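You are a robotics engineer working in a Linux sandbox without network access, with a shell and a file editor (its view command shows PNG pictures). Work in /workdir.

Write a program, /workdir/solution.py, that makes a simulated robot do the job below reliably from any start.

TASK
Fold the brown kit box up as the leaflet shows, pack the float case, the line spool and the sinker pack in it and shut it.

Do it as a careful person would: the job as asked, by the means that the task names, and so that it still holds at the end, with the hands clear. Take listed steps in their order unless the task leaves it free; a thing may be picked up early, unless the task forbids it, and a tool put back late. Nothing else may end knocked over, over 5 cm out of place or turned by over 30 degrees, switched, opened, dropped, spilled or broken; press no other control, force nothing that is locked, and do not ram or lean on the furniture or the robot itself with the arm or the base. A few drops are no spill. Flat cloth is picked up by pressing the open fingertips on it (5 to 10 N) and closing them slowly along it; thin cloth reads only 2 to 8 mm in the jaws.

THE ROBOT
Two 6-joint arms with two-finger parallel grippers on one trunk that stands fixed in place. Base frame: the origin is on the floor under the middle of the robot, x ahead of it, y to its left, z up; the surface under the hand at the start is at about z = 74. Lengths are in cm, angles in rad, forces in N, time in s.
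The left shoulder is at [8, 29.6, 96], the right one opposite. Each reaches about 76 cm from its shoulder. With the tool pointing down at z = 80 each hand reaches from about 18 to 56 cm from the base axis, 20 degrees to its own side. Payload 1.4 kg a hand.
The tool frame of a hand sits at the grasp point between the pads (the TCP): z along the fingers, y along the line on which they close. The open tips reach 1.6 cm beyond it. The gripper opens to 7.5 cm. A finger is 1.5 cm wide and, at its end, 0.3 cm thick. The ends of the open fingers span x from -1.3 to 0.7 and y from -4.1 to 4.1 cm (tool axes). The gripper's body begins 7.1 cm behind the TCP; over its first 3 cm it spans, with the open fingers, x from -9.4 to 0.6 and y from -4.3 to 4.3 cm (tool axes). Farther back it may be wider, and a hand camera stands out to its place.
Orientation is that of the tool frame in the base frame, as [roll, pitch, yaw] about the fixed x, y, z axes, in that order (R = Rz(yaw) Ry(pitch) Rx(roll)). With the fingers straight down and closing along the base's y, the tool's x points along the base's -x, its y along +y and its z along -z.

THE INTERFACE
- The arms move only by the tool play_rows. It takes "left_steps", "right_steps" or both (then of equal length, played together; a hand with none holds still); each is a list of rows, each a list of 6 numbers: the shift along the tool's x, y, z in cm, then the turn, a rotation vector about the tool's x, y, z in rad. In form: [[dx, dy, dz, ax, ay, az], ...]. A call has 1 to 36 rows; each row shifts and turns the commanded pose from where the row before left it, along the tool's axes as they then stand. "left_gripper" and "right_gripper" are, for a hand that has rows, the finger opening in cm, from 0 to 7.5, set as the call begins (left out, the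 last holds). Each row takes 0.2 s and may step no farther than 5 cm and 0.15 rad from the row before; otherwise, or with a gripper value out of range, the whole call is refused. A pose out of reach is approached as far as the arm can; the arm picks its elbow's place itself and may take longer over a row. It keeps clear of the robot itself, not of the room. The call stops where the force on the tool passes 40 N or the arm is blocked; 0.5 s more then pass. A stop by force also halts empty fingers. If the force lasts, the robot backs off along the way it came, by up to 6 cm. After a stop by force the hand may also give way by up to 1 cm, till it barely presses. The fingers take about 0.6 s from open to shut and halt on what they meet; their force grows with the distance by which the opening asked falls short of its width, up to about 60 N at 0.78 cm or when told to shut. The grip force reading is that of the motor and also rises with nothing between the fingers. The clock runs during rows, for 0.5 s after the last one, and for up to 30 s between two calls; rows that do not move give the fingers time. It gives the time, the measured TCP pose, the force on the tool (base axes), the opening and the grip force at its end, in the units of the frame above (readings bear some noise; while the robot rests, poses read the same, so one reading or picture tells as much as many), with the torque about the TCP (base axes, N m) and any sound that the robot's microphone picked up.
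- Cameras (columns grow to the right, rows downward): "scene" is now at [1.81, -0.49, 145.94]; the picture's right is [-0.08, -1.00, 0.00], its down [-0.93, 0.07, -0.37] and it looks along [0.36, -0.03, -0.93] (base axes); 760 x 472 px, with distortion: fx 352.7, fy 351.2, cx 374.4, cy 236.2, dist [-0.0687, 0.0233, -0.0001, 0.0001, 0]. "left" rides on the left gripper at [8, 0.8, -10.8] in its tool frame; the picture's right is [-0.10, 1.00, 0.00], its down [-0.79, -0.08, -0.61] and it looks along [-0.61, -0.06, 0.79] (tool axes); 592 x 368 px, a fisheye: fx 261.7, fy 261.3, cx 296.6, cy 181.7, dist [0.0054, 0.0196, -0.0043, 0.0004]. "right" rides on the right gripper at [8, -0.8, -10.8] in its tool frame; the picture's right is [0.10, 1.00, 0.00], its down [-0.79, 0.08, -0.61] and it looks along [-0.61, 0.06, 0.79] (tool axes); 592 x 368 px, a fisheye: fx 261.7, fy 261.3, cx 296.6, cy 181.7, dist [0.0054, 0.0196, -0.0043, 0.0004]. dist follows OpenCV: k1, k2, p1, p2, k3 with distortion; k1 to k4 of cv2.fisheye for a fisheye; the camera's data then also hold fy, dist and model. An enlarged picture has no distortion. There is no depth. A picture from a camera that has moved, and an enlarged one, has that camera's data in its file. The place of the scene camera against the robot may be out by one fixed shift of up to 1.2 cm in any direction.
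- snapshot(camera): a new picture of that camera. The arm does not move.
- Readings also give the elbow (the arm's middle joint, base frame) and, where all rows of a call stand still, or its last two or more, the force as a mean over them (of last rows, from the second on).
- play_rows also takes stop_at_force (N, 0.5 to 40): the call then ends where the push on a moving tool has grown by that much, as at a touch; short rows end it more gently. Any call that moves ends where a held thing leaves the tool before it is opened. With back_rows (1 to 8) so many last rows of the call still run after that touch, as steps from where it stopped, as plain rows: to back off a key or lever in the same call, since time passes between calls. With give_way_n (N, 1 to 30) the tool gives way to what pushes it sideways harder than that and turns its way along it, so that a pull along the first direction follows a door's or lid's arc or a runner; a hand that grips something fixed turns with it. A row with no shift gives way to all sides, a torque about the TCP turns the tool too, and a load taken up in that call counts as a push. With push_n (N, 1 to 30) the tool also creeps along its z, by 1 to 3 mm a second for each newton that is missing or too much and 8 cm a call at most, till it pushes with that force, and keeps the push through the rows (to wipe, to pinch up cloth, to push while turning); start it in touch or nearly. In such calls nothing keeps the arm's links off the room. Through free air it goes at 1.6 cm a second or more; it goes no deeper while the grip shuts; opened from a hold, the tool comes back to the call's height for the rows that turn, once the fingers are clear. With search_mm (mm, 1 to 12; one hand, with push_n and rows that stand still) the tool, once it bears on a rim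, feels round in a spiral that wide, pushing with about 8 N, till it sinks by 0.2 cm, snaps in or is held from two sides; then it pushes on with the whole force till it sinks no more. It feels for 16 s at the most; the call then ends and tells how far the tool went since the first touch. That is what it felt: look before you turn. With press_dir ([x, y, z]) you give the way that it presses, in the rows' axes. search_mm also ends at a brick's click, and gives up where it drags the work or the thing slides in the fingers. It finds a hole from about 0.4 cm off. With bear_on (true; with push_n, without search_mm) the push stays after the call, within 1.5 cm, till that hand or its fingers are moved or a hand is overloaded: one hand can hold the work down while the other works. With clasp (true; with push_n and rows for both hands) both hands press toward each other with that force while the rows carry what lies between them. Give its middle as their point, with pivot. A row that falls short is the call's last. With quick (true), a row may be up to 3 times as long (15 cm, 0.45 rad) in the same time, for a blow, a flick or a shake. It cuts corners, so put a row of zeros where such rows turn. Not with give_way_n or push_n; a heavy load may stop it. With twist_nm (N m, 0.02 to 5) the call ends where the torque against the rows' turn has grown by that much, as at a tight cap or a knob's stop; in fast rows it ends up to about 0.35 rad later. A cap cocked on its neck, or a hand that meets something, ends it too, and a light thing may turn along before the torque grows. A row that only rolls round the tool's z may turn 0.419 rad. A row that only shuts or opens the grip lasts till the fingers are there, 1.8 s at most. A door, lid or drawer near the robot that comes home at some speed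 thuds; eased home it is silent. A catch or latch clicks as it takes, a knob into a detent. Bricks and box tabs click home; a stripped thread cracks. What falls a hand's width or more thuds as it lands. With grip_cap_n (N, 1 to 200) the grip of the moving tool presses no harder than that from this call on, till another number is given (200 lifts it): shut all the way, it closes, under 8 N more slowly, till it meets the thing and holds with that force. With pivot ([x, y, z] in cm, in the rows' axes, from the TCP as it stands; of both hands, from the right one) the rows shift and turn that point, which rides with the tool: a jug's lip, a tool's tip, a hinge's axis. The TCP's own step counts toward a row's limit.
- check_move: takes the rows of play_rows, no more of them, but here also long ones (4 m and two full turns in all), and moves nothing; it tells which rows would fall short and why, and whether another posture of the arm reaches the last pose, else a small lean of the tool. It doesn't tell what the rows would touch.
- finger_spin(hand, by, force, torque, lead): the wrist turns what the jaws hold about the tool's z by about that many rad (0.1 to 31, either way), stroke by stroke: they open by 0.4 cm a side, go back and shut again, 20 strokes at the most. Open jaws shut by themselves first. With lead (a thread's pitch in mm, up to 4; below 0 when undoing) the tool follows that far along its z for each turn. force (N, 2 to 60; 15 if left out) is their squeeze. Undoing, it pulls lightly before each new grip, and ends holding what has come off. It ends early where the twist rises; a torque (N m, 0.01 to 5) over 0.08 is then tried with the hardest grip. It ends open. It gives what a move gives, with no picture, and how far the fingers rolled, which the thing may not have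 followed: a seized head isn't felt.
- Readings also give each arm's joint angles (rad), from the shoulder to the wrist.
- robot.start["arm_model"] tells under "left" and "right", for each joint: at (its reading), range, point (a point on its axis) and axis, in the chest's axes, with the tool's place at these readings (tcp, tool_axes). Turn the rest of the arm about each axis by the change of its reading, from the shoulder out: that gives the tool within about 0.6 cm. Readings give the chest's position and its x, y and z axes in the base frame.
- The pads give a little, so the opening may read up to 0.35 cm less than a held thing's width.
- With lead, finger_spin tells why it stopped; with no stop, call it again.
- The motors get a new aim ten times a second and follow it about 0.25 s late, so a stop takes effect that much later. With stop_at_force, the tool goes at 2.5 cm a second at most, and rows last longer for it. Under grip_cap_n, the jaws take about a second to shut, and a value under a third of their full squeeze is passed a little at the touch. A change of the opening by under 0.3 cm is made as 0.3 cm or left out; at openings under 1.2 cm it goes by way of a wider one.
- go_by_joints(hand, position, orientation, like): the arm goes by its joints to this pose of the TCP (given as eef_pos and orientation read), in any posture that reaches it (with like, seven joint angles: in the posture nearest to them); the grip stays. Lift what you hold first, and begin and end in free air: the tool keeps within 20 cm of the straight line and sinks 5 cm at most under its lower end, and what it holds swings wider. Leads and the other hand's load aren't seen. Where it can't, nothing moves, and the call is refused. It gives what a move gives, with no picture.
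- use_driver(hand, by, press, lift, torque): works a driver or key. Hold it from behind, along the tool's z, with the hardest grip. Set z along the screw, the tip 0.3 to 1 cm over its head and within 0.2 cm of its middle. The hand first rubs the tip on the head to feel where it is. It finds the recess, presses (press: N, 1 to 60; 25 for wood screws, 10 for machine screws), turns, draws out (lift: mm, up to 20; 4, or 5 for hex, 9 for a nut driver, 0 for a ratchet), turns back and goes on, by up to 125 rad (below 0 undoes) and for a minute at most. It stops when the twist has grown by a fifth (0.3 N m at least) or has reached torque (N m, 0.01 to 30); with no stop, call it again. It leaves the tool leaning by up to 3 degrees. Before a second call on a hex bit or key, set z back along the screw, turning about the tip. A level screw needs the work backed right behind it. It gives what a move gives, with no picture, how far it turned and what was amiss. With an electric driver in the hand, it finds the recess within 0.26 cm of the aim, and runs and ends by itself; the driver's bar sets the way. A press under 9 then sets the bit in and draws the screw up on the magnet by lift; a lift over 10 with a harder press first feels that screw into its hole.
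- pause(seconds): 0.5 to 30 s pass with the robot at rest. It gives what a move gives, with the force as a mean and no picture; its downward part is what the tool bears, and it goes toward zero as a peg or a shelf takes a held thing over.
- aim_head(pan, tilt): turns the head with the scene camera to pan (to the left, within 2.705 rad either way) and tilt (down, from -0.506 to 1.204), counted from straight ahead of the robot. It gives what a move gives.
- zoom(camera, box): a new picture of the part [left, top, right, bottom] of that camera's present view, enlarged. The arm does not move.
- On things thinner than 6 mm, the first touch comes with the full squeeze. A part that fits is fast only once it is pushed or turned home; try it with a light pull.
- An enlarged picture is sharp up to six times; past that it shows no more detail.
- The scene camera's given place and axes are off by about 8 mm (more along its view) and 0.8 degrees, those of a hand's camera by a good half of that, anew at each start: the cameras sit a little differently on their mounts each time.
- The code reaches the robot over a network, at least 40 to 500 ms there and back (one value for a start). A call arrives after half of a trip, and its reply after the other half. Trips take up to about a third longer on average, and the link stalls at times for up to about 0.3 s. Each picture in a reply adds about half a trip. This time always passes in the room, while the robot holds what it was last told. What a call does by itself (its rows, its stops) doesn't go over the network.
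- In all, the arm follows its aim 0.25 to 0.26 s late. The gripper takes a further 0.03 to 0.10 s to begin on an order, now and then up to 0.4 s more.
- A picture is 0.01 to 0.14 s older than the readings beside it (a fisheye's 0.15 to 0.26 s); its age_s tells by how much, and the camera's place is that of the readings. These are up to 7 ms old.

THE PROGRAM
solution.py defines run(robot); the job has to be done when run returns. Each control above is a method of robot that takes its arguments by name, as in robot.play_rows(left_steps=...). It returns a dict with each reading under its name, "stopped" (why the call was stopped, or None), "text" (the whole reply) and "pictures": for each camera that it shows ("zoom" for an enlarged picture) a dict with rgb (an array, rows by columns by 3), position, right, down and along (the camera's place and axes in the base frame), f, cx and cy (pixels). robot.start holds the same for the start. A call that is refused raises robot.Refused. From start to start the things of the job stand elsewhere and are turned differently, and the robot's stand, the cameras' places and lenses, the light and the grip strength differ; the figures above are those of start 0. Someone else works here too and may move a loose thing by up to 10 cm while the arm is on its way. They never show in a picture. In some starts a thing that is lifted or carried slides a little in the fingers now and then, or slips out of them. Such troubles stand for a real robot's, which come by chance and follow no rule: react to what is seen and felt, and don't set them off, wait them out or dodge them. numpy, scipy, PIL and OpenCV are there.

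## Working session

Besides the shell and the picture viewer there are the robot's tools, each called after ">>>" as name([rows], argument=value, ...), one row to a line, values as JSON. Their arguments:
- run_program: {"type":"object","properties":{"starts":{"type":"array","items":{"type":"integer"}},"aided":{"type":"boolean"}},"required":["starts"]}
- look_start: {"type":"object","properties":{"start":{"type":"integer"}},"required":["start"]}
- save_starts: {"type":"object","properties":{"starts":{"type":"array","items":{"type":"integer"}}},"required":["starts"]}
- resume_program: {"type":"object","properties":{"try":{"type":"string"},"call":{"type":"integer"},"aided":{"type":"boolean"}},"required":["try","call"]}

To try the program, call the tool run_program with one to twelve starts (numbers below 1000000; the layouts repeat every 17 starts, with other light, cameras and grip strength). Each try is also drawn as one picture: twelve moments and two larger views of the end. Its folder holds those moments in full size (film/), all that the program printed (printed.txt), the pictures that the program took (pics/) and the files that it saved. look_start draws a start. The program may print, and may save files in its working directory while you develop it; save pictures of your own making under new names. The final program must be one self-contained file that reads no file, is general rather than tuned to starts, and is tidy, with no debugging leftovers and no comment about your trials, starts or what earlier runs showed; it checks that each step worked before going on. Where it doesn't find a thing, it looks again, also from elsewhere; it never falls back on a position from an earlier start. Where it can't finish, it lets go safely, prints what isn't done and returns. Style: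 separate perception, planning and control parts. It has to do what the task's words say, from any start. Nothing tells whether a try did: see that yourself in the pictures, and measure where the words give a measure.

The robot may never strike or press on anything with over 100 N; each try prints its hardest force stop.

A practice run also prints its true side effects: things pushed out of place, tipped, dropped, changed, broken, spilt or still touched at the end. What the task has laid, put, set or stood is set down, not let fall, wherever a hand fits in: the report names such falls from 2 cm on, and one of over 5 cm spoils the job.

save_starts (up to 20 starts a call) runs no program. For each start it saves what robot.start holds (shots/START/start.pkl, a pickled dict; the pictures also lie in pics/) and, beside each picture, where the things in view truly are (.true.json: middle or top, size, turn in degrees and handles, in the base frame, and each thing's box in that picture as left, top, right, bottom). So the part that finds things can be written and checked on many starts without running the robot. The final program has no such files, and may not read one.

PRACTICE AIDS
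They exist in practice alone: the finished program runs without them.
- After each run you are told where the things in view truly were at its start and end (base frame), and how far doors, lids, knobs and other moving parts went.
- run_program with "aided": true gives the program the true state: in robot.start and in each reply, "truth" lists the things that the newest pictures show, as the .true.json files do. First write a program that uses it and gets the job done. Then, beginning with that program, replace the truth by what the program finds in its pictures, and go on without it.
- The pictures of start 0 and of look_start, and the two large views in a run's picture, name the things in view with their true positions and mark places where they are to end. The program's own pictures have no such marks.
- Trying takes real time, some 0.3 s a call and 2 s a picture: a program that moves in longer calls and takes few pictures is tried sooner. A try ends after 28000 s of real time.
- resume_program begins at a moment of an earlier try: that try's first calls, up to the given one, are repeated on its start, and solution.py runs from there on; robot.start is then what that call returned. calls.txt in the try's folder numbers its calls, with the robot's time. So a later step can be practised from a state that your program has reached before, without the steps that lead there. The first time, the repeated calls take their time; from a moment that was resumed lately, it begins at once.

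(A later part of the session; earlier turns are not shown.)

```bash
cd /workdir; wc -l src/*.py dev/dbg.py; ls dev | tr '\n' ' '; cat src/a_geom.py src/b_box.py
```

```text
    94 src/a_geom.py
   129 src/b_box.py
   351 src/c_vision.py
   108 src/d_kin.py
   766 src/e_plan.py
   114 src/f_arm.py
    32 src/g_eyes.py
   179 src/h_job.py
   125 src/i_seeing.py
   357 src/j_steps.py
    26 src/k_run.py
   122 dev/dbg.py
  2403 total
addcal.py b.sh data.py dbg.py e1.py e2.py e3.py e4.py e5.py e6.py e7.py e8.py e9.py ed.py fake.py kin0.py last.sh lib0.py mont.py off.py start0.py t1.py t10.py t11.py t12.py t13.py t14.py t15.py t16.py t17.py t18.py t19.py t2.py t20.py t21.py t22.py t23.py t24.py t25.py t26.py t27.py t28.py t29.py t3.py t4.py t5.py t6.py t7.py t8.py t9.py tops.pkl util.py vis0.py x1.py x10.py x11.py x12.py x13.py x2.py x3.py x4.py x5.py x6.py x7.py x8.py x9.py import contextlib
import copy
import functools
import itertools
import re

import cv2
import numpy as np
from scipy.ndimage import binary_fill_holes, gaussian_filter
from scipy.optimize import least_squares
from scipy.sparse.csgraph import dijkstra
from scipy.spatial.transform import Rotation

# ======================================================================================
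# Geometry helpers.  A pose is a pair (position, rotation matrix); lengths are in cm.
# ======================================================================================

HANDS = ("left", "right")
UP = np.array([0.0, 0.0, 1.0])
TABLE_Z = 74.0


class Trouble(Exception):
    """A step could not be done or did not have its effect."""


def other(hand):
    return "right" if hand == "left" else "left"


def vec(*values):
    return np.array(values, float)


def cross(a, b):
    return vec(a[1] * b[2] - a[2] * b[1], a[2] * b[0] - a[0] * b[2], a[0] * b[1] - a[1] * b[0])


def unit(v):
    return np.asarray(v, float) / np.linalg.norm(v)


def sind(degrees):
    return np.sin(np.radians(degrees))


def cosd(degrees):
    return np.cos(np.radians(degrees))


def rot(w):
    """Rotation matrix of a rotation vector."""
    return cv2.Rodrigues(np.asarray(w, float))[0]


def turn(axis, degrees):
    return rot(unit(axis) * np.radians(degrees))


def rotvec(R):
    return Rotation.from_matrix(R).as_rotvec()


def frame(z, x):
    """Rotation whose z axis is `z` and whose x axis is as near to `x` as can be."""
    z = unit(z)
    x = unit(np.asarray(x, float) - z * (z @ x))
    return np.array([x, cross(z, x), z]).T


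def straight(a, b, step=3.0, angle=0.12, rows=1):
    """Evenly spaced poses from `a` (left out) to `b`."""
    w = rotvec(a[1].T @ b[1])
    n = max(rows, int(np.ceil(max(np.linalg.norm(b[0] - a[0]) / step, np.linalg.norm(w) / angle))))
    return [(a[0] + (b[0] - a[0]) * i / n, a[1] @ rot(w * i / n)) for i in range(1, n + 1)]


def apart(a, b):
    """How unlike two poses are: their distance, and 1 cm for each 6 degrees between them."""
    return np.linalg.norm(a[0] - b[0]) + 10 * np.linalg.norm(rotvec(a[1].T @ b[1]))


def tool_at(point, R, on_tool=(0.0, 0.0, 1.6)):
    """Tool pose that brings the tool's point `on_tool` (default: the fingertips) to `point`."""
    return np.asarray(point, float) - R @ np.asarray(on_tool, float), R


def shifted(pose, by):
    return pose[0] + by, pose[1]


def backed(pose, distance):
    return pose[0] - distance * pose[1][:, 2], pose[1]


# ======================================================================================
# The kit box.  Its frame: origin on the table under the base's middle, v toward the lid,
# u across, z up.  Panels are given as they lie in the flat blank; angles are in degrees.
# ======================================================================================

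CARD = 0.3


def _panels():
    """name -> (parent, a point of the crease, direction away from the crease, outline)."""
    def mirrored(half):
        return half + [(-u, v) for u, v in half[::-1]]

    table = {
        "base": (None, (0, 0), (0, 1), mirrored([(8.65, -8.15), (8.65, 8.15)])),
        "front": ("base", (0, -8.15), (0, -1), mirrored([(8.8, -13.25), (8.8, -8.15)])),
        "top": ("front", (0, -13.25), (0, -1), mirrored([(8.4, -13.93), (8.4, -13.25)])),
        "inner": ("top", (0, -13.93), (0, -1), mirrored(
            [(3.05, -18.93), (3.15, -19.22), (6.4, -19.22), (6.5, -18.93), (8.1, -18.93), (8.4, -13.93)])),
        "back": ("base", (0, 8.15), (0, 1), mirrored([(8.65, 8.15), (8.65, 13.26)])),
        "lid": ("back", (0, 13.26), (0, 1), mirrored([(8.3, 13.26), (8.3, 28.55)])),
        "flap": ("lid", (0, 28.55), (0, 1), mirrored([(7.75, 28.55), (6.6, 33.0)])),
    }
    wall = [(8.65, -7.9), (13.77, -7.9), (13.77, 7.9), (8.65, 7.9)]
    ear = [(8.97, 7.82), (13.6, 7.82), (13.6, 11.8), (12.65, 13.8), (8.97, 13.8)]
    wing = [(8.2, 13.95), (9.3, 14.15), (10.2, 14.75), (11.4, 16.4), (12.55, 18.75), (12.55, 26.35), (8.2, 28.0)]
    for s, tag in ((1, "+"), (-1, "-")):
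        table["side" + tag] = ("base", (8.65 * s, 0), (s, 0), [(s * u, v) for u, v in wall])
        table["wing" + tag] = ("lid", (8.2 * s, 22), (s, 0), [(s * u, v) for u, v in wing])
        for e, end in ((-1, "front"), (1, "back")):
            table[f"{end} ear{tag}"] = ("side" + tag, (11.3 * s, 7.82 * e), (0, e), [(s * u, e * v) for u, v in ear])
    return {name: (parent, vec(*at, CARD / 2), vec(*out, 0), np.array(outline, float))
            for name, (parent, at, out, outline) in table.items()}


PANELS = _panels()
CREASES = [name for name in PANELS if name != "base"]


def _solid(outline):
    """A panel as half-spaces: its two faces first, then the sides of its convex hull."""
    hull = cv2.convexHull(outline.astype(np.float32))[:, 0].astype(float)
    side = np.roll(hull, -1, 0) - hull
    out = np.column_stack([side[:, 1], -side[:, 0], 0 * side[:, 0]]) / np.linalg.norm(side, axis=1)[:, None]
    return np.vstack([UP, -UP, out]), np.r_[CARD, 0, (out[:, :2] * hull).sum(1)]


SOLIDS = {name: _solid(outline) for name, (*_, outline) in PANELS.items()}


class Box:
    """Pose of the base and angles of all creases."""

    def __init__(self, origin, R, angles=None):
        self.origin, self.R = np.asarray(origin, float), R
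        self.angles = dict(angles or dict.fromkeys(CREASES, 0.0))
        self.placed = {"base": (self.origin, R)}

    @classmethod
    def on_table(cls, x, y, yaw, angles=None):
        return cls((x, y, TABLE_Z), turn(UP, yaw), angles)

    @property
    def yaw(self):
        return np.degrees(np.arctan2(self.R[1, 0] - self.R[0, 1], self.R[0, 0] + self.R[1, 1]))

    def point(self, *uvz):
        return self.origin + self.R @ vec(*uvz)

    def way(self, *uvz):
        return self.R @ vec(*uvz)

    def local(self, points):
        return (points - self.origin) @ self.R

    def folded(self, angles):
        return Box(self.origin, self.R, {**self.angles, **angles})

    def moved(self, by=(0, 0, 0), R=np.eye(3), about=None):
        about = self.origin if about is None else about
        return Box(about + R @ (self.origin - about) + by, R @ self.R, self.angles)

    def place(self, name):
        """The shift and rotation that take a panel from the flat blank to where it is."""
        if name not in self.placed:
            parent, at, out, _ = PANELS[name]
            shift, R = self.place(parent)
            folded = R @ rot(vec(out[1], -out[0], 0) * np.radians(self.angles[name]))
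            self.placed[name] = (shift + R @ at - folded @ at, folded)
        return self.placed[name]

    @property
    def placements(self):
        return {name: self.place(name) for name in PANELS}

    def on_panel(self, panel, u, v, z=CARD / 2):
        shift, R = self.place(panel)
        return shift + R @ vec(u, v, z)

    def solids(self):
        """The corners of each panel."""
        return [shift + PANELS[name][3] @ R[:, :2].T + R[:, 2] * CARD / 2 for name, (shift, R) in self.placements.items()]

    def hinge_axes(self):
        return np.array([self.place(name)[1] @ cross(PANELS[name][2], UP) for name in CREASES])

    def distance(self, points, without=()):
        """Roughly how far each point is from the nearest panel."""
        return np.min([((points - shift) @ (R @ SOLIDS[name][0].T) - SOLIDS[name][1]).max(1)
                       for name, (shift, R) in self.placements.items() if name not in without], 0)

    def toward(self, goal, share):
        R = rot(rotvec(goal.R @ self.R.T) * share) @ self.R
        return Box(self.origin + (goal.origin - self.origin) * share, R,
                   {name: a + (goal.angles[name] - a) * share for name, a in self.angles.items()})

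    def levelled(self):
        return Box.on_table(*self.origin[:2], self.yaw, self.angles)

    def rolled(self, side, degrees):
        """Tipped on the table about a line along v, so that the given side goes up."""
        low = "side+" if side * degrees < 0 else "side-"
        u = (13.77 if degrees > 0 and self.angles[low] < 20 else 8.8) * (1 if low == "side+" else -1)
        return self.moved(R=turn(self.way(0, -side, 0), degrees), about=self.point(u, 0, 0))

    def pitched(self, degrees):
        """Tipped on the table about the lid's crease, so that the front goes up."""
        return self.moved(R=turn(self.way(-1, 0, 0), degrees), about=self.point(0, 13.26, 0))
```

```bash
cd /workdir; cat src/e_plan.py
```

```text
# ======================================================================================
# Planning: reach and clearance
# ======================================================================================

PLATE_X, PLATE_Z = 16.8, 87.5      # front edge and middle height of the plate that carries the arms
FINGER = np.array([(0, 0.2, 1.2), (0.2, 0.4, -0.6), (-2.3, 0.2, -0.6), (0.2, 0.8, -2.4), (-2, 0.7, -2.4), (-4.1, 0.2, -2.4),
                   (0.2, 1.4, -4.8), (-3, 1.4, -4.8), (-6.5, 0.2, -4.8)])
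HAND = np.array([(x, y, z, 1.0) for x in (-8.4, -5.7, -3.1, -0.4) for y in (-3.3, 0, 3.3) for z in (-8.1, -10.5)]
                + [(8, 0, -10.8, 2.0), (5.5, 0, -12.5, 1.3), (2.5, 0, -12.5, 1.3), (-4.4, 0, -13, 3.5), (-4.4, 0, -16.6, 4.3)])
PARKED = {hand: (vec(24, 42 * s, 100), frame(-UP, vec(-1, 0, 0))) for hand, s in zip(HANDS, (1, -1))}
NO_LOAD = np.zeros((0, 3))
NO_BOX = Box((0, 0, 0), np.eye(3))                 # stands in for the box till it is found
IMPOSSIBLE = 9.0
LEAST_LIFT = 8                                     # the lid's angle from which a finger gets under the flap
OVERFOLD = 144
CARRIED = {"back": 0, "lid": 20, "flap": 32}       # the lid's posture while the flap serves as a handle
LOWERED = {"back": 0, "lid": 4, "flap": 44}
FRONT_HELD = {"front": 8, "top": 14, "inner": 14}  # the front's postures while a hand pinches the inner wall
FRONT_UP = {"front": 91, "top": 8, "inner": 8}
FRONT_LET_GO = {"front": 55, "top": 7, "inner": 7}
FRONT_DONE = {"front": 90, "top": 80, "inner": 100, "side+": 89, "side-": 89, "front ear+": 90, "front ear-": 90}
BACK_UP = {"back": 92, "lid": 0, "flap": -10}      # the lid's postures while the back wall and the flap are folded
BACK_LET_GO = {"back": 45, "lid": 12, "flap": 0}
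BACK_REST = {"back": 35, "lid": 16, "flap": 0}
FLAP_OVER = {"back": 28, "lid": 4, "flap": 128}
PITCH = 10
SIDE = {1: "side+", -1: "side-"}


class Stance:
    """An arm with its tool at a pose, as a set of balls: the fingers, what they carry, the hand, the arm."""

    def __init__(self, kinematics, pose, opening, touching, load):
        self.kinematics, self.pose, self.opening, self.touching, self.load = kinematics, pose, opening, touching, load
        self.joints, self.room = kinematics.solve(pose)

    def balls(self):
        shoulder, elbow, wrist = self.kinematics.chain(self.joints)[1][1:4]
        finger = FINGER + (0, self.opening / 2, 0)
        on_tool = np.vstack([finger, finger * (1, -1, 1), self.load, HAND[:, :3]])
        centres = np.vstack([self.pose[0] + on_tool @ self.pose[1].T,
                             np.linspace(wrist, elbow, 6), np.linspace(elbow, shoulder, 5)[1:4]])
        return centres, np.r_[[0.4] * (2 * len(FINGER) + len(self.load)), HAND[:, 3], 4.8, 3.8, 3.8, 4.0, 5.0, 5.8, 4.5, 4.2, 4.2]

    def from_plate(self):
        """The gaps between the plate that carries the arms and the balls up to the wrist."""
        centres, radii = (part[:-7] for part in self.balls)
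        return np.hypot(np.maximum(centres[:, 0] - PLATE_X, 0), np.maximum(abs(centres[:, 2] - PLATE_Z) - 1.5, 0)) - 1.2 - radii


class Room:
    """The table, what lies on it, and the arms above it."""

    def __init__(self, kinematics, table):
        self.kinematics, self.table, self.items = kinematics, table, {}
        self.loads = dict.fromkeys(HANDS, NO_LOAD)
        self.whim, self.dice = 0.0, np.random.default_rng(0)      # how much chance has to say in the choice of places

    def stance(self, hand, pose, opening=0.3, *touching):
        return Stance(self.kinematics[hand], pose, opening, touching, self.loads[hand])

    def holding(self, grip, box):
        also = {"front": ("top", "inner", "front ear+", "front ear-"), "wing": ("flap",)}.get(grip.panel.rstrip("+-"), ())
        return self.stance(grip.hand, grip.pose(box), 0.3, grip.panel, *also)

    def reaching(self, grip, box, steep, back=0.0):
        return self.stance(grip.hand, backed(grip.steep(box, steep), back), grip.opening(steep), grip.panel)

    def within_reach(self, hand, pose):
        stance = self.stance(hand, pose)
        return stance.room > 0.03 and stance.from_plate().min() > 0

    def crowding(self, box):
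        """How near the box comes to the items, the leaflet and the table's edge: 0 is clear, 1 is in touch."""
        gap = min((box.distance(item.outline()).min() for item in self.items.values()), default=9)
        corners = np.vstack(box.solids())
        plate = np.maximum(corners[:, 0] - PLATE_X, PLATE_Z - 2 - corners[:, 2]).min()
        return max(0.0, 1 - min(gap, plate, self.table.clearance(corners).min()) / 3, 1 - (box.origin[0] - self.table.edge - 3) / 5)

    def strain(self, box, stance, beside=None):
        """How tight a stance is: 0 is easy, 1 is at a limit or in touch with something."""
        worst = 1 - stance.room / 0.2
        if worst >= 1:
            return worst
        centres, radii = stance.balls
        near, fingers = centres[:-7], 2 * len(FINGER)
        height, free = near[:, 2] - TABLE_Z, fingers if stance.touching else 0
        gaps = self.table.clearance(near)
        gaps[free:] = np.minimum(gaps, height)[free:]
        for item in self.items.values():
            if item.name not in stance.touching:
                gaps = np.minimum(gaps, item.distance(near))
        gaps = np.minimum(gaps, np.r_[box.distance(near[:fingers], stance.touching) + bool(free), box.distance(near[fingers:])])
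        worst = max(worst, 1 - min((gaps - radii[:-7]).min(), stance.from_plate().min()) / 2)
        if beside is not None:
            others, other_radii = beside.balls
            apart = np.linalg.norm(centres[:, None] - others, axis=2) - radii[:, None] - other_radii
            worst = max(worst, 1 - (apart.min() - 1) / 4)
        return max(worst, 0.0)

    def worst(self, moments):
        """The cost of the tightest of several (box, stance[, the other arm's stance]) moments."""
        worst = 0.0
        for moment in moments:
            worst = max(worst, self.strain(*moment))
            if worst > 0.85:
                return IMPOSSIBLE
        return worst + 2 * worst ** 3


def sweep(kinematics, a, b, step=3.5):
    """Poses from `a` (left out) to `b` along which the joints turn evenly."""
    qa, qb = kinematics.solve(a)[0], kinematics.solve(b)[0]
    n = max(1, int(np.ceil(max(abs(qb - qa).max() / 0.11, np.linalg.norm(b[0] - a[0]) / step))))
    return [kinematics.pose(qa + (qb - qa) * i / n) for i in range(1, n)] + [b]


def route(room, box, hand, a, b, opening, beside):
    """Poses that take a hand from `a` to `b` through free air."""
    kinematics, rng = room.kinematics[hand], np.random.default_rng(0)

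    def strain(pose):
        stance = room.stance(hand, pose, opening)
        stance.room *= 2.5
        return room.strain(box, stance, beside)

    def exits(end):
        """Short straight moves away from an end of the route that are no tighter than the end."""
        limit, found = max(0.5, strain(end) + 0.1), [[]]
        for way in (UP, -end[1][:, 2]):
            line = list(itertools.takewhile(lambda pose: strain(pose) < limit,
                                            (shifted(end, way * 3 * i) for i in range(1, 8))))
            found += [line[:n] for n in (1, 2, 4, 7) if n <= len(line)]
        return found

    def tightness(i, j):
        poses = sweep(kinematics, stops[i], stops[j])[:-1]
        strains = list(itertools.takewhile(lambda value: value < 0.8, (strain(poses[k]) for k in rng.permutation(len(poses)))))
        return max(strains, default=0) if len(strains) == len(poses) else 1

    outs, backs = exits(a), exits(b)
    stops = [([a] + out)[-1] for out in outs] + [([b] + back)[-1] for back in backs]
    ends = np.array([kinematics.solve(pose)[0] for pose in (a, b)])
    detours = [shifted(pose, height * UP) for pose in stops for height in (8, 16)] + [PARKED[hand]]
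    detours += [kinematics.pose(rng.dirichlet((1, 1)) @ ends + rng.normal(0, 0.45, 6)) for _ in range(100)]
    stops += [pose for pose in detours if strain(pose) < 0.25][:50]
    joints, points = np.array([kinematics.solve(pose)[0] for pose in stops]), np.array([pose[0] for pose in stops])
    source, sink = len(stops), len(stops) + 1
    rows = np.full((sink + 1, sink + 1), np.inf)
    rows[:source, :source] = 6 + np.maximum(abs(joints[:, None] - joints).max(2) / 0.11, np.linalg.norm(points[:, None] - points, axis=2) / 3.5)
    rows[source, :len(outs)] = [1 + len(out) for out in outs]
    rows[len(outs):len(outs) + len(backs), sink] = [1 + len(back) for back in backs]
    checked = set()
    for _ in range(600):
        before, way = dijkstra(rows, indices=source, return_predecessors=True)[1], [sink]
        if before[sink] < 0:
            break
        while before[way[0]] != source:
            way.insert(0, before[way[0]])
        legs = list(zip(way, way[1:-1]))
        if checked.issuperset(legs):
            out, back = outs[way[0]], backs[way[-2] - len(outs)]
            return out + [pose for i, j in legs for pose in sweep(kinematics, stops[i], stops[j])] + back[-2::-1] + [b] * bool(back)
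        for leg in set(legs) - checked:
            checked.add(leg)
            tight = tightness(*leg)
            rows[leg] += np.inf if tight >= 0.8 else 150 * max(0, tight - 0.35)
    raise Trouble(f"no free way for the {hand} hand")


def cheapest(options, rate, what=None):
    """The (cost, option) of least total, from (cost, option) pairs and a rating that adds to the cost."""
    best = (IMPOSSIBLE, None)
    for cost, option in sorted(options, key=lambda pair: pair[0]):
        if cost >= best[0]:
            break
        best = min(best, (cost + rate(option), option), key=lambda pair: pair[0])
    if what and best[1] is None:
        raise Trouble(f"no way to {what}")
    return best


# ======================================================================================
# Planning: grips on the box
# ======================================================================================

class Grip:
    """Jaws on the two faces of a panel.  They come over the free edge at `edge` (flat blank's u, v),
    which faces `outward`, lean by `lean` along that edge, and reach `depth` into the panel."""

    EDGES = {"side": (13.77, 0, 1, 0), "front ear": (13.6, -11.3, 1, 0), "back ear": (13.6, 11.3, 1, 0),
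             "wing": (10.7, 27.05, 0, 1), "flap": (0, 33.0, 0, 1), "inner": (0, -18.93, 0, -1), "front": (0, -13.25, 0, -1)}

    def __init__(self, hand, panel, along, lean, facing, depth=2.3):
        self.hand, self.panel, self.along, self.lean, self.facing, self.depth = hand, panel, along, lean, facing, depth
        u, v, *outward = vec(*self.EDGES[panel.rstrip("+-")]) * np.tile((-1 if panel[-1] == "-" else 1, 1), 2)
        self.outward = vec(*outward, 0)
        self.sideways = cross(self.outward, UP)
        self.edge = vec(u, v, CARD / 2 + 0.34 * (panel == "front")) + along * self.sideways
        self.R = frame(-self.outward * cosd(lean) - self.sideways * sind(lean), self.sideways * facing)

    def __repr__(self):
        return f"{self.hand} {self.panel} along {self.along} lean {self.lean} facing {self.facing}"

    def pose(self, box):
        shift, R = box.place(self.panel)
        return tool_at(shift + R @ (self.edge - self.depth * self.outward), R @ self.R)

    def settle(self, box, pose):
        """Note where on the panel the jaws have really closed."""
        shift, R = box.place(self.panel)
        tip, fingers = R.T @ (pose[0] + 1.6 * pose[1][:, 2] - shift), R.T @ pose[1][:, 2]
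        self.edge = vec(*tip[:2], self.edge[2]) + self.depth * self.outward
        self.R = rot(UP * np.arctan2(cross(self.R[:, 2], fingers)[2], self.R[:, 2] @ fingers)) @ self.R

    @staticmethod
    def opening(steep):
        return 7.5 if steep > 10 else 4.0

    def steep(self, box, by):
        """The pose with the open jaws round the edge, the hand standing `by` degrees steeper than the panel."""
        if self.sideways @ PANELS[self.panel][2]:
            return self.pose(box.folded({self.panel: box.angles[self.panel] + by}))
        shift, R = box.place(self.panel)
        Q = R @ turn(cross(self.outward, UP), by)
        return tool_at(shift + R @ self.edge + Q @ (UP * by / 35 - self.depth * self.outward), Q @ self.R)


def orientations(leans=(-40, -20, 0, 20, 40), rolls=range(0, 360, 45)):
    """(cost, rotation) pairs of a hand that points more or less down."""
    for ahead, left, roll in itertools.product(leans, leans, rolls):
        down = -vec(np.tan(np.radians(ahead)), np.tan(np.radians(left)), 1)
        yield np.hypot(ahead, left) / 80, frame(down, vec(cosd(roll), sind(roll), 0))


class Press:
    """Shut fingertips that pin the box to the table, at `v` on its middle line."""

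    def __init__(self, hand, R, v):
        self.hand, self.R, self.v = hand, R, v
        self.on_tool = vec(0.05 - 0.5 * np.clip(R[2, 0] * 12, -1, 1), -0.3 * np.clip(R[2, 1] * 12, -1, 1), 1.6)

    def __repr__(self):
        return f"{self.hand} press {self.R[:, 2].round(2)} at {self.v}"

    @classmethod
    def options(cls, hand, v):
        return [(cost, cls(hand, R, v)) for cost, R in orientations()]

    def pose(self, box, height=CARD):
        return tool_at(box.point(0, self.v, height), self.R, self.on_tool)

    def stance(self, room, box, height=CARD):
        return room.stance(self.hand, self.pose(box, height), 0, "base", *(("front", "top", "inner") * (self.v < -8)))


class Fork:
    """A hand on the box's middle line whose jaws close along v; it leans by `lean` toward +u."""

    def __init__(self, hand, lean, facing):
        self.hand, self.lean, self.facing = hand, lean, facing

    def __repr__(self):
        return f"{self.hand} fork lean {self.lean} facing {self.facing}"

    @classmethod
    def options(cls, hand, box):
        """The hand's camera is on the robot's side."""
        return [(abs(lean) / 50, cls(hand, lean, -np.sign(box.R[0, 0]))) for lean in range(-40, 41, 10)]

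    def on_tool(self, toward_lid):
        """The lower corner of a fingertip that stands so far from the middle of the jaws."""
        return vec(0.05 + 0.5 * np.clip(self.lean * self.facing / 4, -1, 1), -self.facing * toward_lid, 1.6)

    def pose(self, box, point, tilt, toward_lid):
        """The pose with that fingertip at `point`, the hand tilted toward the front by `tilt`."""
        across = box.way(1, 0, 0)
        R = turn(across, tilt) @ frame(box.way(-sind(self.lean), 0, -cosd(self.lean)), across * self.facing)
        return tool_at(point, R, self.on_tool(toward_lid))


class Drag:
    """Open fingertips that press on the flat blank, round `v` on its middle line, to slide and turn it."""

    def __init__(self, fork, v):
        self.fork, self.v = fork, v

    @classmethod
    def options(cls, box):
        return [(cost + abs(v - 7) / 40, cls(fork, v)) for hand in HANDS for cost, fork in Fork.options(hand, box) for v in (-3, 3, 19)]

< truncated lines 294-456 >
...teep in steeps]


def rate_taking(room, box, grip, steep):
    return room.worst((box, room.reaching(grip, box, steep, back)) for back in (4, 0))


def plan_handle(room, box):
    return cheapest(handle_options(lid_hand(box)), lambda option: rate_taking(room, box, *option), "take the flap")[1]


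def plan_front_handle(room, box):
    grips = [(cost, Grip(fork.hand, "front", 0, -fork.lean, -fork.facing, 3.0)) for cost, fork in Fork.options(other(lid_hand(box)), box)]
    return cheapest(grips, lambda grip: room.worst([(box, room.holding(grip, box))]), "take the front wall")[1]


def plan_ear_handle(room, box):
    options = [option for ear in ("back ear+", "back ear-") for option in ear_options(lid_hand(box), ear) if option[1][1] == 0]
    return cheapest(options, lambda option: rate_taking(room, box, *option), "take a back ear")[1]


def rate_press(room, box, hand, v, moments, given=None):
    """The cost of a hand's pinning the box down through the other hand's moments, and how it does so."""
    def rate(press):
        stance = press.stance(room, box)
        return room.worst([*((state, stance, beside) for state, beside, _ in moments), (box, press.stance(room, box, 7))])

    cost, press = (0, given) if given else cheapest(Press.options(hand, v), rate)
    return (cost / 2 if press else IMPOSSIBLE), press


def rate_lid_lift(room, box):
    """The cost, how one hand pins the blank's base down, and how the other lifts its lid."""
    hand = lid_hand(box)
    crowding = max(room.crowding(LidLift.bent(box, angle)) for angle in (20, 32, LidLift.TOP))
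    cost, fork = cheapest(Fork.options(hand, box), lambda fork: room.worst(LidLift(fork).moments(room, box)))
    cost += cheapest(handle_options(hand), lambda option: rate_taking(room, box.folded({"lid": 17}), *option))[0]
    if cost >= IMPOSSIBLE or crowding > 0.85:
        return IMPOSSIBLE, None, None
    effort, press = rate_press(room, box, other(hand), 0, [next(LidLift(fork).moments(room, box))])
    return cost + effort, press, LidLift(fork)


def plan_lid_lift(room, box):
    return feasible(rate_lid_lift(room, box), "lift the lid")


def plan_slide(room, box):
    """Where the flat blank should lie for its lid to be lifted, and the Drag that takes it there (None: it stays)."""
    found = {}

    def rate(place):
        cost = rate_lid_lift(room, place)[0]
        if cost < IMPOSSIBLE and place is not box:
            effort, found[place] = cheapest(Drag.options(box), lambda drag: room.worst(drag.moments(room, box, place)))
            return cost + effort / 2
        return cost

    options = [(0, box)] + [(1 + cost, place) for cost, place in places(room, box, middle(room, box), (-6, -3, 0, 3, 6, 9))]
    place = cheapest(options, rate, "lift the lid")[1]
    return place, found.get(place)


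def plan_side_wall(room, box, handle, side):
    """Where the handle hand shows a side wall to the other hand, and how the two then fold it.

    Returns the box's place, the grip, how steeply it is taken, and the box's roll at the begin and end."""
    panel, hand = SIDE[side], other(handle.hand)

    @functools.cache
    def rolled(place, degrees):
        state = place.rolled(side, degrees)
        holding = room.holding(handle, state)
        return state, holding, max(room.worst([(state, holding)]), IMPOSSIBLE * (room.crowding(state) > 1))

    @functools.cache
    def rate_pose(place, grip, roll, angle, steep, back):
        state, holding, strain = rolled(place, roll)
        state = state.folded({panel: angle})
        stance = room.reaching(grip, state, steep, back) if back or steep else room.holding(grip, state)
        return IMPOSSIBLE if strain >= IMPOSSIBLE else max(strain, room.worst([(state, stance, holding)]))

    def rate(option):
        place, grip, steep, up, down = option
        worst, begin = 0.0, box.angles[panel]
        for moment in ((down, OVERFOLD, 0, 0), (up, begin, steep, 4), (up, begin, steep, 0),
                       ((up + down) / 2, 85, 0, 4), ((up + down) / 2, 85, 0, 0)):
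            worst = max(worst, rate_pose(place, grip, *moment))
            if worst >= IMPOSSIBLE:
                break
        return worst

    grips = [Grip(hand, panel, -lean / 10, lean, facing) for lean in (-30, -15, 0, 15, 30) for facing in (1, -1)]
    options = [(cost + abs(grip.lean) / 100 + (up - down) / 120 + (steep - 35) / 50, (place, grip, steep, up, down))
               for cost, place in places(room, box, middle(room, box)) for grip in grips
               for up, steep in ((15, 35), (15, 45), (30, 45), (45, 45)) for down in (0, -20, -40)]
    return cheapest(options, rate, "fold the " + panel)[1]


def overfold(panel):
    return {"wing": 155, "back": 156}.get(panel[:4], OVERFOLD)


def ear_options(hand, ear):
    """(cost, (grip, steep)) pairs.  Jaws whose slanted side faces the crease lean away from it, clear of the wall."""
    away = PANELS[ear][2] @ Grip(hand, ear, 0, 0, 1).sideways
    grips = [(lean / 100, Grip(hand, ear, 0.2 * away, lean * away, -away, 2.0)) for lean in (0, 15)]
    grips += [(abs(lean - 20) / 100, Grip(hand, ear, 0.5 * away, lean * away, away, 1.7)) for lean in (20, 30, 40)]
    return [(cost + steep / 100, (grip, steep)) for cost, grip in grips for steep in (0, 25)]


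def ear_moments(room, box, grip, steep, beside=None):
    for back in (0, 4):
        yield box, room.reaching(grip, box, steep, back), beside
    for angle in (overfold(grip.panel), 45, 90):
        state = box.folded({grip.panel: angle})
        yield state, room.holding(grip, state), beside


def plan_rolling_in(room, box, handle, ear):
    """Where the handle hand holds the box, and how the other hand rolls an ear or a wing in."""
    found = {}

    def rate(place):
        holding = room.holding(handle, place)
        strain = room.worst([(place, holding)])
        if strain < IMPOSSIBLE:
            cost, found[place] = cheapest(ear_options(other(handle.hand), ear),
                                          lambda option: room.worst(ear_moments(room, place, *option, holding)))
            return strain + cost
        return IMPOSSIBLE

    place = cheapest(places(room, box, middle(room, box), (-6, -3, 0, 3, 6, 9), (0, -15, 15, -30, 30, -45, 45)), rate, "fold the " + ear)[1]
    return (place, *found[place])


def rate_back_ears(room, box, press=None):
    """The cost, how one hand pins the box down, and the (grip, steep) with which the other rolls each back ear in."""
    hand, total, ways, moments = lid_hand(box), 0.0, {}, []
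    beside = press and press.stance(room, box)
    for ear in ("back ear+", "back ear-"):
        if box.angles[ear] < 85:
            cost, ways[ear] = cheapest(ear_options(hand, ear), lambda option: room.worst(ear_moments(room, box, *option, beside)))
            if cost >= IMPOSSIBLE:
                return IMPOSSIBLE, None, None
            total, moments = total + cost, moments + list(ear_moments(room, box, *ways[ear]))
    effort, press = rate_press(room, box, other(hand), -11.5, moments, press)
    return total + effort, press, ways


def rate_front(room, box, press=None):
    """The cost, how one hand pins the box down, and the grip and the fork with which the other folds the front."""
    def lifting(grip):
        for posture in (FRONT_UP, FRONT_HELD, FRONT_LET_GO):
            yield box.folded(posture), room.holding(grip, box.folded(posture)), None
        for back in (4, 0):
            yield box.pitched(PITCH), room.reaching(grip, box.pitched(PITCH), 20, back), None

    hand, flat = other(lid_hand(box)), box.angles["front"] < 30
    raised = box.folded(FRONT_LET_GO) if flat else box
    grips = [(abs(lean) / 50, Grip(hand, "inner", 0, lean, facing)) for lean in (-30, -15, 0, 15, 30) for facing in (1, -1)]
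    one, grip = cheapest(grips, lambda grip: room.worst(lifting(grip))) if flat else (0, None)
    two, fork = cheapest(Fork.options(hand, box), lambda fork: room.worst(RollOver(fork).moments(room, raised)))
    if one + two >= IMPOSSIBLE:
        return IMPOSSIBLE, None, None, None
    moments = [next(RollOver(fork).moments(room, raised))] + ([next(lifting(grip))] if flat else [])
    effort, press = rate_press(room, box, other(hand), 3, moments, press)
    return one + two + effort, press, grip, fork


def feasible(rating, what):
    if rating[0] >= IMPOSSIBLE:
        raise Trouble(f"no way to {what}")
    return rating[1:]


def plan_back_ears(room, box, press):
    return feasible(rate_back_ears(room, box, press), "fold the back ears")


def plan_front(room, box, press=None):
    return feasible(rate_front(room, box, press), "fold the front wall")


def plan_rest_place(room, box, handle):
    """Where the handle hand leaves the box for its back ears and its front wall."""
    def rate(place):
        cost = room.worst([(place, room.holding(handle, place))])
        if cost < IMPOSSIBLE:
            cost += rate_back_ears(room, place.folded({"lid": 13, "flap": 20}))[0]
        if cost < IMPOSSIBLE:
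            cost += rate_front(room, place.folded({"back ear+": 90, "back ear-": 90}))[0]
        return cost

    return cheapest(places(room, box, middle(room, box), (-6, -3, 0, 3, 6), (0, -15, 15, -30, 30)), rate, "set the box down")[1]


def plan_flap_grip(room, box, handle, postures):
    """Where the handle hand holds the box, and how the other hand takes the flap and leads it through some postures."""
    found = {}

    def moments(place, grip, steep, holding):
        for posture in postures:
            yield place.folded(posture), room.holding(grip, place.folded(posture)), holding
        for back in (4, 0):
            yield place, room.reaching(grip, place, steep, back), holding

    def rate(place):
        holding = room.holding(handle, place)
        strain = room.worst([(place, holding)])
        if strain < IMPOSSIBLE:
            options = handle_options(other(handle.hand), (0, 20) if box.angles["back"] + box.angles["lid"] > 40 else (25, 35))
            cost, found[place] = cheapest(options, lambda option: room.worst(moments(place, *option, holding)))
            return strain + cost
        return IMPOSSIBLE

    place = cheapest(places(room, box, middle(room, box), (-6, -3, 0, 3, 6, 9), (0, -15, 15, -30, 30)), rate, "take the flap")[1]
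    return (place, *found[place])


def rate_shutting(room, box):
    one, pusher = cheapest(Fork.options(lid_hand(box), box), lambda fork: room.worst(Shutting.pusher_moments(room, box, fork)))
    two, tucker = cheapest(Fork.options(other(lid_hand(box)), box), lambda fork: room.worst(Shutting.tucker_moments(room, box, fork)))
    return one + two, pusher, tucker


def plan_shutting(room, box):
    return Shutting(*feasible(rate_shutting(room, box), "shut the lid"))


def in_box(name, slot, box, turned):
    return Item(name, *box.point(*slot, 0)[:2], box.yaw + turned, CARD)


def rate_item(room, box, item, lay):
    """The cost, how a hand picks an item, and how it is turned at its goal, which `lay(box, turned)` gives."""
    @functools.cache
    def taking(pick):
        return room.worst((box, pick.stance(room, item, height, 7.5)) for height in (0, 7))

    def rate(option):
        pick, turned = option
        if taking(pick) >= IMPOSSIBLE:
            return IMPOSSIBLE
        return taking(pick) + room.worst((box, pick.stance(room, lay(box, turned), height, item.size[1] + 0.6)) for height in (0, 7))

    turns = range(0, 360, 180 if item.name == "float case" else 90)
    cost, option = cheapest([(cost, (pick, turned - pick.roll * (item.name == "line spool")))
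                             for cost, pick in Pick.options(item.name) for turned in turns], rate)
    return cost, *(option or (None, None))


def plan_item(room, box, item, lay):
    return feasible(rate_item(room, box, item, lay), "move the " + item.name)


def plan_slot(room, box, name, packed):
    """The (u, v) of an item's place in the box, given name -> (u, v) of the items that are in it."""
    def rate(layout):
        return sum(np.linalg.norm(layout[name] - vec(*slot)) / 3 for name, slot in packed.items()) + sum(
            min(3, rate_item(room, box, item, functools.partial(in_box, name, layout[name]))[0]) / (1 + 3 * len(packed))
            for name, item in room.items.items())

    layouts = [(0, {"float case": (0, 3.4 * v), "line spool": (3.5 * u, -2.9 * v), "sinker pack": (-3.5 * u, -2.9 * v)})
               for u in (1, -1) for v in (1, -1)]
    return min(layouts, key=lambda option: rate(option[1]))[1][name]


def plan_clearing(room, box):
    """name -> (x, y) of a free spot, for the items that leave the box no room to be folded in."""
    def gap(item, place):
        return place.distance(item.outline()).min()

    centre = middle(room, box)
    choices = [Box.on_table(centre.origin[0], y, centre.yaw).folded(LOWERED) for y in range(-4, 5, 2)]
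    place = min(choices, key=lambda place: (sum(gap(item, place) < 1.5 for item in room.items.values()), abs(place.origin[1] - box.origin[1])))
    spots = {}
    for name, item in room.items.items():
        if gap(item, place) < 1.5:
            moved = [Item(name, *(item.centre[:2] + by), item.yaw) for by in itertools.product(range(-12, 13, 3), range(-24, 25, 3))]
            free = [spot for spot in moved if room.table.margin(spot.outline()).min() > 2.5 and min(gap(spot, place), gap(spot, box)) > 4.5
                    and all(thing is item or thing.distance(spot.outline()).min() > 5 for thing in room.items.values())]
            if free:
                spots[name] = min(free, key=lambda spot: np.linalg.norm(spot.centre - item.centre)).centre[:2]
    return spots


def plan_last_place(room, box, handle):
    """Where the handle hand leaves the box to be packed and shut."""
    def rate(place):
        cost = room.worst([(place, room.holding(handle, place))])
        return cost if cost >= IMPOSSIBLE else cost + rate_shutting(room, place)[0]

    return cheapest(places(room, box, middle(room, box), (-6, -3, 0, 3, 6), (0, -15, 15)), rate, "set the box down")[1]


def plan_views(room, box, hand, count=7):
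    """Tool poses, as unlike one another as can be, from which a hand's camera sees the flat blank."""
    rng, stances = np.random.default_rng(0), []
    for _ in range(500):
        ahead, left, roll = rng.uniform((-1.0, -1.0, 0), (1.0, 1.0, 360))
        R = frame(-vec(ahead, left, 1), vec(cosd(roll), sind(roll), 0))
        along = R @ vec(-0.61, 0, 0.79)
        eye = box.point(*rng.uniform((-8, -10), (8, 22)), 0) - along * rng.uniform(24, 30)
        stance = room.stance(hand, tool_at(eye, R, Calibration.CAMERA), 7.5)
        if along[2] < -0.55 and stance.pose[0][2] > TABLE_Z + 7 and room.strain(box, stance) < 0.1:
            stances.append(stance)
    chosen = stances[:1]
    while len(chosen) < min(count, len(stances)):
        chosen.append(max(stances, key=lambda s: min(np.linalg.norm(s.joints - t.joints) for t in chosen)))
    return [stance.pose for stance in sorted(chosen, key=lambda stance: stance.joints[5])]
```

```bash
cd /workdir; sed -n 292,460p src/e_plan.py
```

```text
        return [(cost + abs(v - 7) / 40, cls(fork, v)) for hand in HANDS for cost, fork in Fork.options(hand, box) for v in (-3, 3, 19)]

    def pose(self, box, height=CARD):
        return self.fork.pose(box, box.point(0, self.v, height), 0, 0)

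    def moments(self, room, box, place):
        for state, height in itertools.product((box, place), (CARD, 4)):
            yield state, room.stance(self.fork.hand, self.pose(state, height), 7.5, "base", "back", "lid")


class LidLift:
    """Raises the lid of the flat blank by friction, with the outer finger's pad against the flap's cut edge."""

    OPENING, TOP, LET_GO = 3.0, 44, 18

    def __init__(self, fork):
        self.fork, self.on_tool = fork, fork.on_tool(self.OPENING / 2)

    @staticmethod
    def bent(box, angle):
        return box.folded({"back": 5 * sind(3 * angle), "lid": angle, "flap": 0.1 * angle})

    def pose(self, box, angle, beyond=0.0, height=0.0):
        point = self.bent(box, angle).on_panel("flap", 0, 33.0 + beyond, 0)
        return self.fork.pose(box, point + height * UP, 0.8 * angle - 7, self.OPENING / 2)

    def moments(self, room, box):
        for angle, height in ((self.TOP, 0), (0, 5), (0, 0), (self.TOP / 2, 0)):
            yield self.bent(box, angle), room.stance(self.fork.hand, self.pose(box, angle, height=height), self.OPENING, "flap"), None


class RollOver:
    """Rolls the inner wall over with one finger, while the other finger comes to back the front wall."""

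    OPENING, CONTACT = 4.8, -17.1

    def __init__(self, fork):
        self.fork, self.on_tool = fork, fork.on_tool(self.OPENING / 2 + 0.2)

    @staticmethod
    def bent(box, share):
        """From the box as it stands (0), by the upright front wall (1), to the level inner wall (2)."""
        ends = {"front": (90, 90), "top": (15, 45), "inner": (15, 45)}
        return box.folded({name: np.interp(share, (0, 1, 2), (box.angles[name], *ends[name])) for name in ends})

    def pose(self, box, share, off=0.0):
        point = self.bent(box, share).on_panel("inner", 0, self.CONTACT, -off)
        return self.fork.pose(box, point, np.interp(share, (1, 2), (42, 30)), self.OPENING / 2 + 0.2)

    def astride(self, box, tilt, height, opening):
        return self.fork.pose(box, box.point(0, -8.3, height), tilt, -opening / 2)

    def moments(self, room, box, beside=None):
        hand, walls = self.fork.hand, ("inner", "top", "front")
        yield self.bent(box, 2), room.stance(hand, self.astride(box, 0, 2.3, 3.5), 3.5, *walls), beside
        for share, off in ((0, 3), (1, 0), (2, 0)):
            yield self.bent(box, share), room.stance(hand, self.pose(box, share, off), self.OPENING, *walls), beside


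class Shutting:
    """One hand's open jaws sweep the lid over and end astride its hinge, where they back the box.
    The other hand's shut fingertips first back the front wall, and then tuck the flap in."""

    TILT, SPREAD, RAISED = 65, 29, 64      # the hand's greatest tilt; the lid's angles with the jaws spread, and for tucking
    TUCKED = {"back": 90, "lid": 76, "flap": 108}

    def __init__(self, pusher, tucker):
        self.pusher, self.tucker = pusher, tucker
        self.on_pusher, self.on_tucker = pusher.on_tool(-3.9), tucker.on_tool(0.3)

    @classmethod
    def raising(cls, fork, box, off=0.0, opening=0.0):
        """The lower fingertip stands `off` behind the top of the upright back wall."""
        return fork.pose(box, box.point(0, 8.3 + off, 4.2), -cls.TILT, opening / 2)

    @staticmethod
    def pushing(fork, box, lid):
        """The lower fingertip stands on the upright back wall, and the upper one on the lid."""
        tilt = max(35, np.degrees(np.arccos(0.876 * sind(lid))))
        point = box.folded({"back": 90, "lid": lid}).on_panel("lid", 0, 13.26 + 7.65 * cosd(tilt) / sind(lid), 0)
        return fork.pose(box, point, -tilt, -3.9)

    @staticmethod
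    def overhang(box):
        """How far behind the back wall's place the jaws are clear of the leaning lid."""
        return box.local(box.on_panel("lid", 0, 28.55))[1] - 8.3 - np.interp(box.angles["back"] + box.angles["lid"], (35, 60), (3, 6))

    @staticmethod
    def backing(fork, box, off=0.0):
        return fork.pose(box, box.point(0, -8.35 - off, 4.2), 45, 0.3)

    @staticmethod
    def tucking(fork, box, off=0.0):
        return fork.pose(box, box.on_panel("flap", 0, 31.4, -off), 45, 0.3)

    @staticmethod
    def pressing(fork, box, height):
        return fork.pose(box, box.point(0, -5.8, 5.4 + height), 30, 0)

    @classmethod
    def pusher_moments(cls, room, box, fork):
        for lid in (cls.SPREAD, cls.RAISED, 88):
            yield (box.folded({"back": 90, "lid": lid}),
                   room.stance(fork.hand, cls.pushing(fork, box, lid), 7.5, "lid", "back", "back ear+", "back ear-"))
        yield box, room.stance(fork.hand, cls.raising(fork, box, cls.overhang(box)), 0, "lid")

    @classmethod
    def tucker_moments(cls, room, box, fork):
        raised, tucked = box.folded({"back": 90, "lid": cls.RAISED}), box.folded(cls.TUCKED)
        for state, pose in ((raised, cls.backing(fork, box, 2)), (raised, cls.tucking(fork, raised, 2)), (tucked, cls.tucking(fork, tucked))):
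            yield state, room.stance(fork.hand, pose, 0, "flap", "front", "top", "inner", "front ear+", "front ear-", "lid")


class Pick:
    """Jaws astride an item, turned on it by `roll` and leaning about their own line by `lean`."""

    def __init__(self, hand, roll, lean):
        self.hand, self.roll, self.lean = hand, roll, lean
        self.R = turn(UP, roll) @ frame(vec(sind(lean), 0, -cosd(lean)), vec(-1, 0, 0))

    def __repr__(self):
        return f"{self.hand} pick roll {self.roll} lean {self.lean}"

    @classmethod
    def options(cls, name):
        rolls = range(0, 360, 30 if name == "line spool" else 180)
        return [(abs(lean - 5) / 60, cls(hand, roll, lean)) for hand in HANDS for roll in rolls for lean in (-15, 0, 15, 30, 40)]

    def pose(self, item, height=0.0):
        low = 0.4 + 0.7 * abs(sind(self.lean)) - item.size[2] / 2
        return tool_at(item.centre + (low + height) * UP, item.R @ self.R)

    def load(self, item):
        p, R = self.pose(item)
        return (item.outline() - p) @ R

    def stance(self, room, item, height, opening):
        return room.stance(self.hand, self.pose(item, height), opening, item.name, "base")


# ======================================================================================
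# Planning: the steps
# ======================================================================================

def places(room, box, near, shifts=(-9, -6, -3, 0, 3, 6, 9, 12, -12), turns=(0, -15, 15)):
    """(cost, box) pairs of free places on the table round the place `near`."""
    for dx, dy, turned in itertools.product(shifts, shifts, turns):
        place = Box.on_table(near.origin[0] + dx, near.origin[1] + dy, near.yaw + turned, box.angles)
        crowding = room.crowding(place)
        if crowding < 0.8 or dx == dy == turned == 0:
            yield crowding + np.hypot(dx, dy) / 30 + abs(turned) / 100 + room.dice.uniform(0, room.whim), place


def middle(room, box):
    """The place at which both hands reach the box best."""
    return Box.on_table(max(39, room.table.edge + 8), np.clip(box.origin[1], -3, 3), 180 * round(box.yaw / 180))


def lid_hand(box):
    return "right" if box.way(0, 1, 0)[1] < 0 else "left"


def handle_options(hand, steeps=(25, 35)):
    return [(abs(lean) / 50 + abs(steep - 35 * (min(steeps) > 0)) / 60, (Grip(hand, "flap", 0, lean, facing), steep))
            for lean in (-30, -15, 0, 15, 30) for facing in (1, -1) for steep in steeps]


def rate_taking(room, box, grip, steep):
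    return room.worst((box, room.reaching(grip, box, steep, back)) for back in (4, 0))
```

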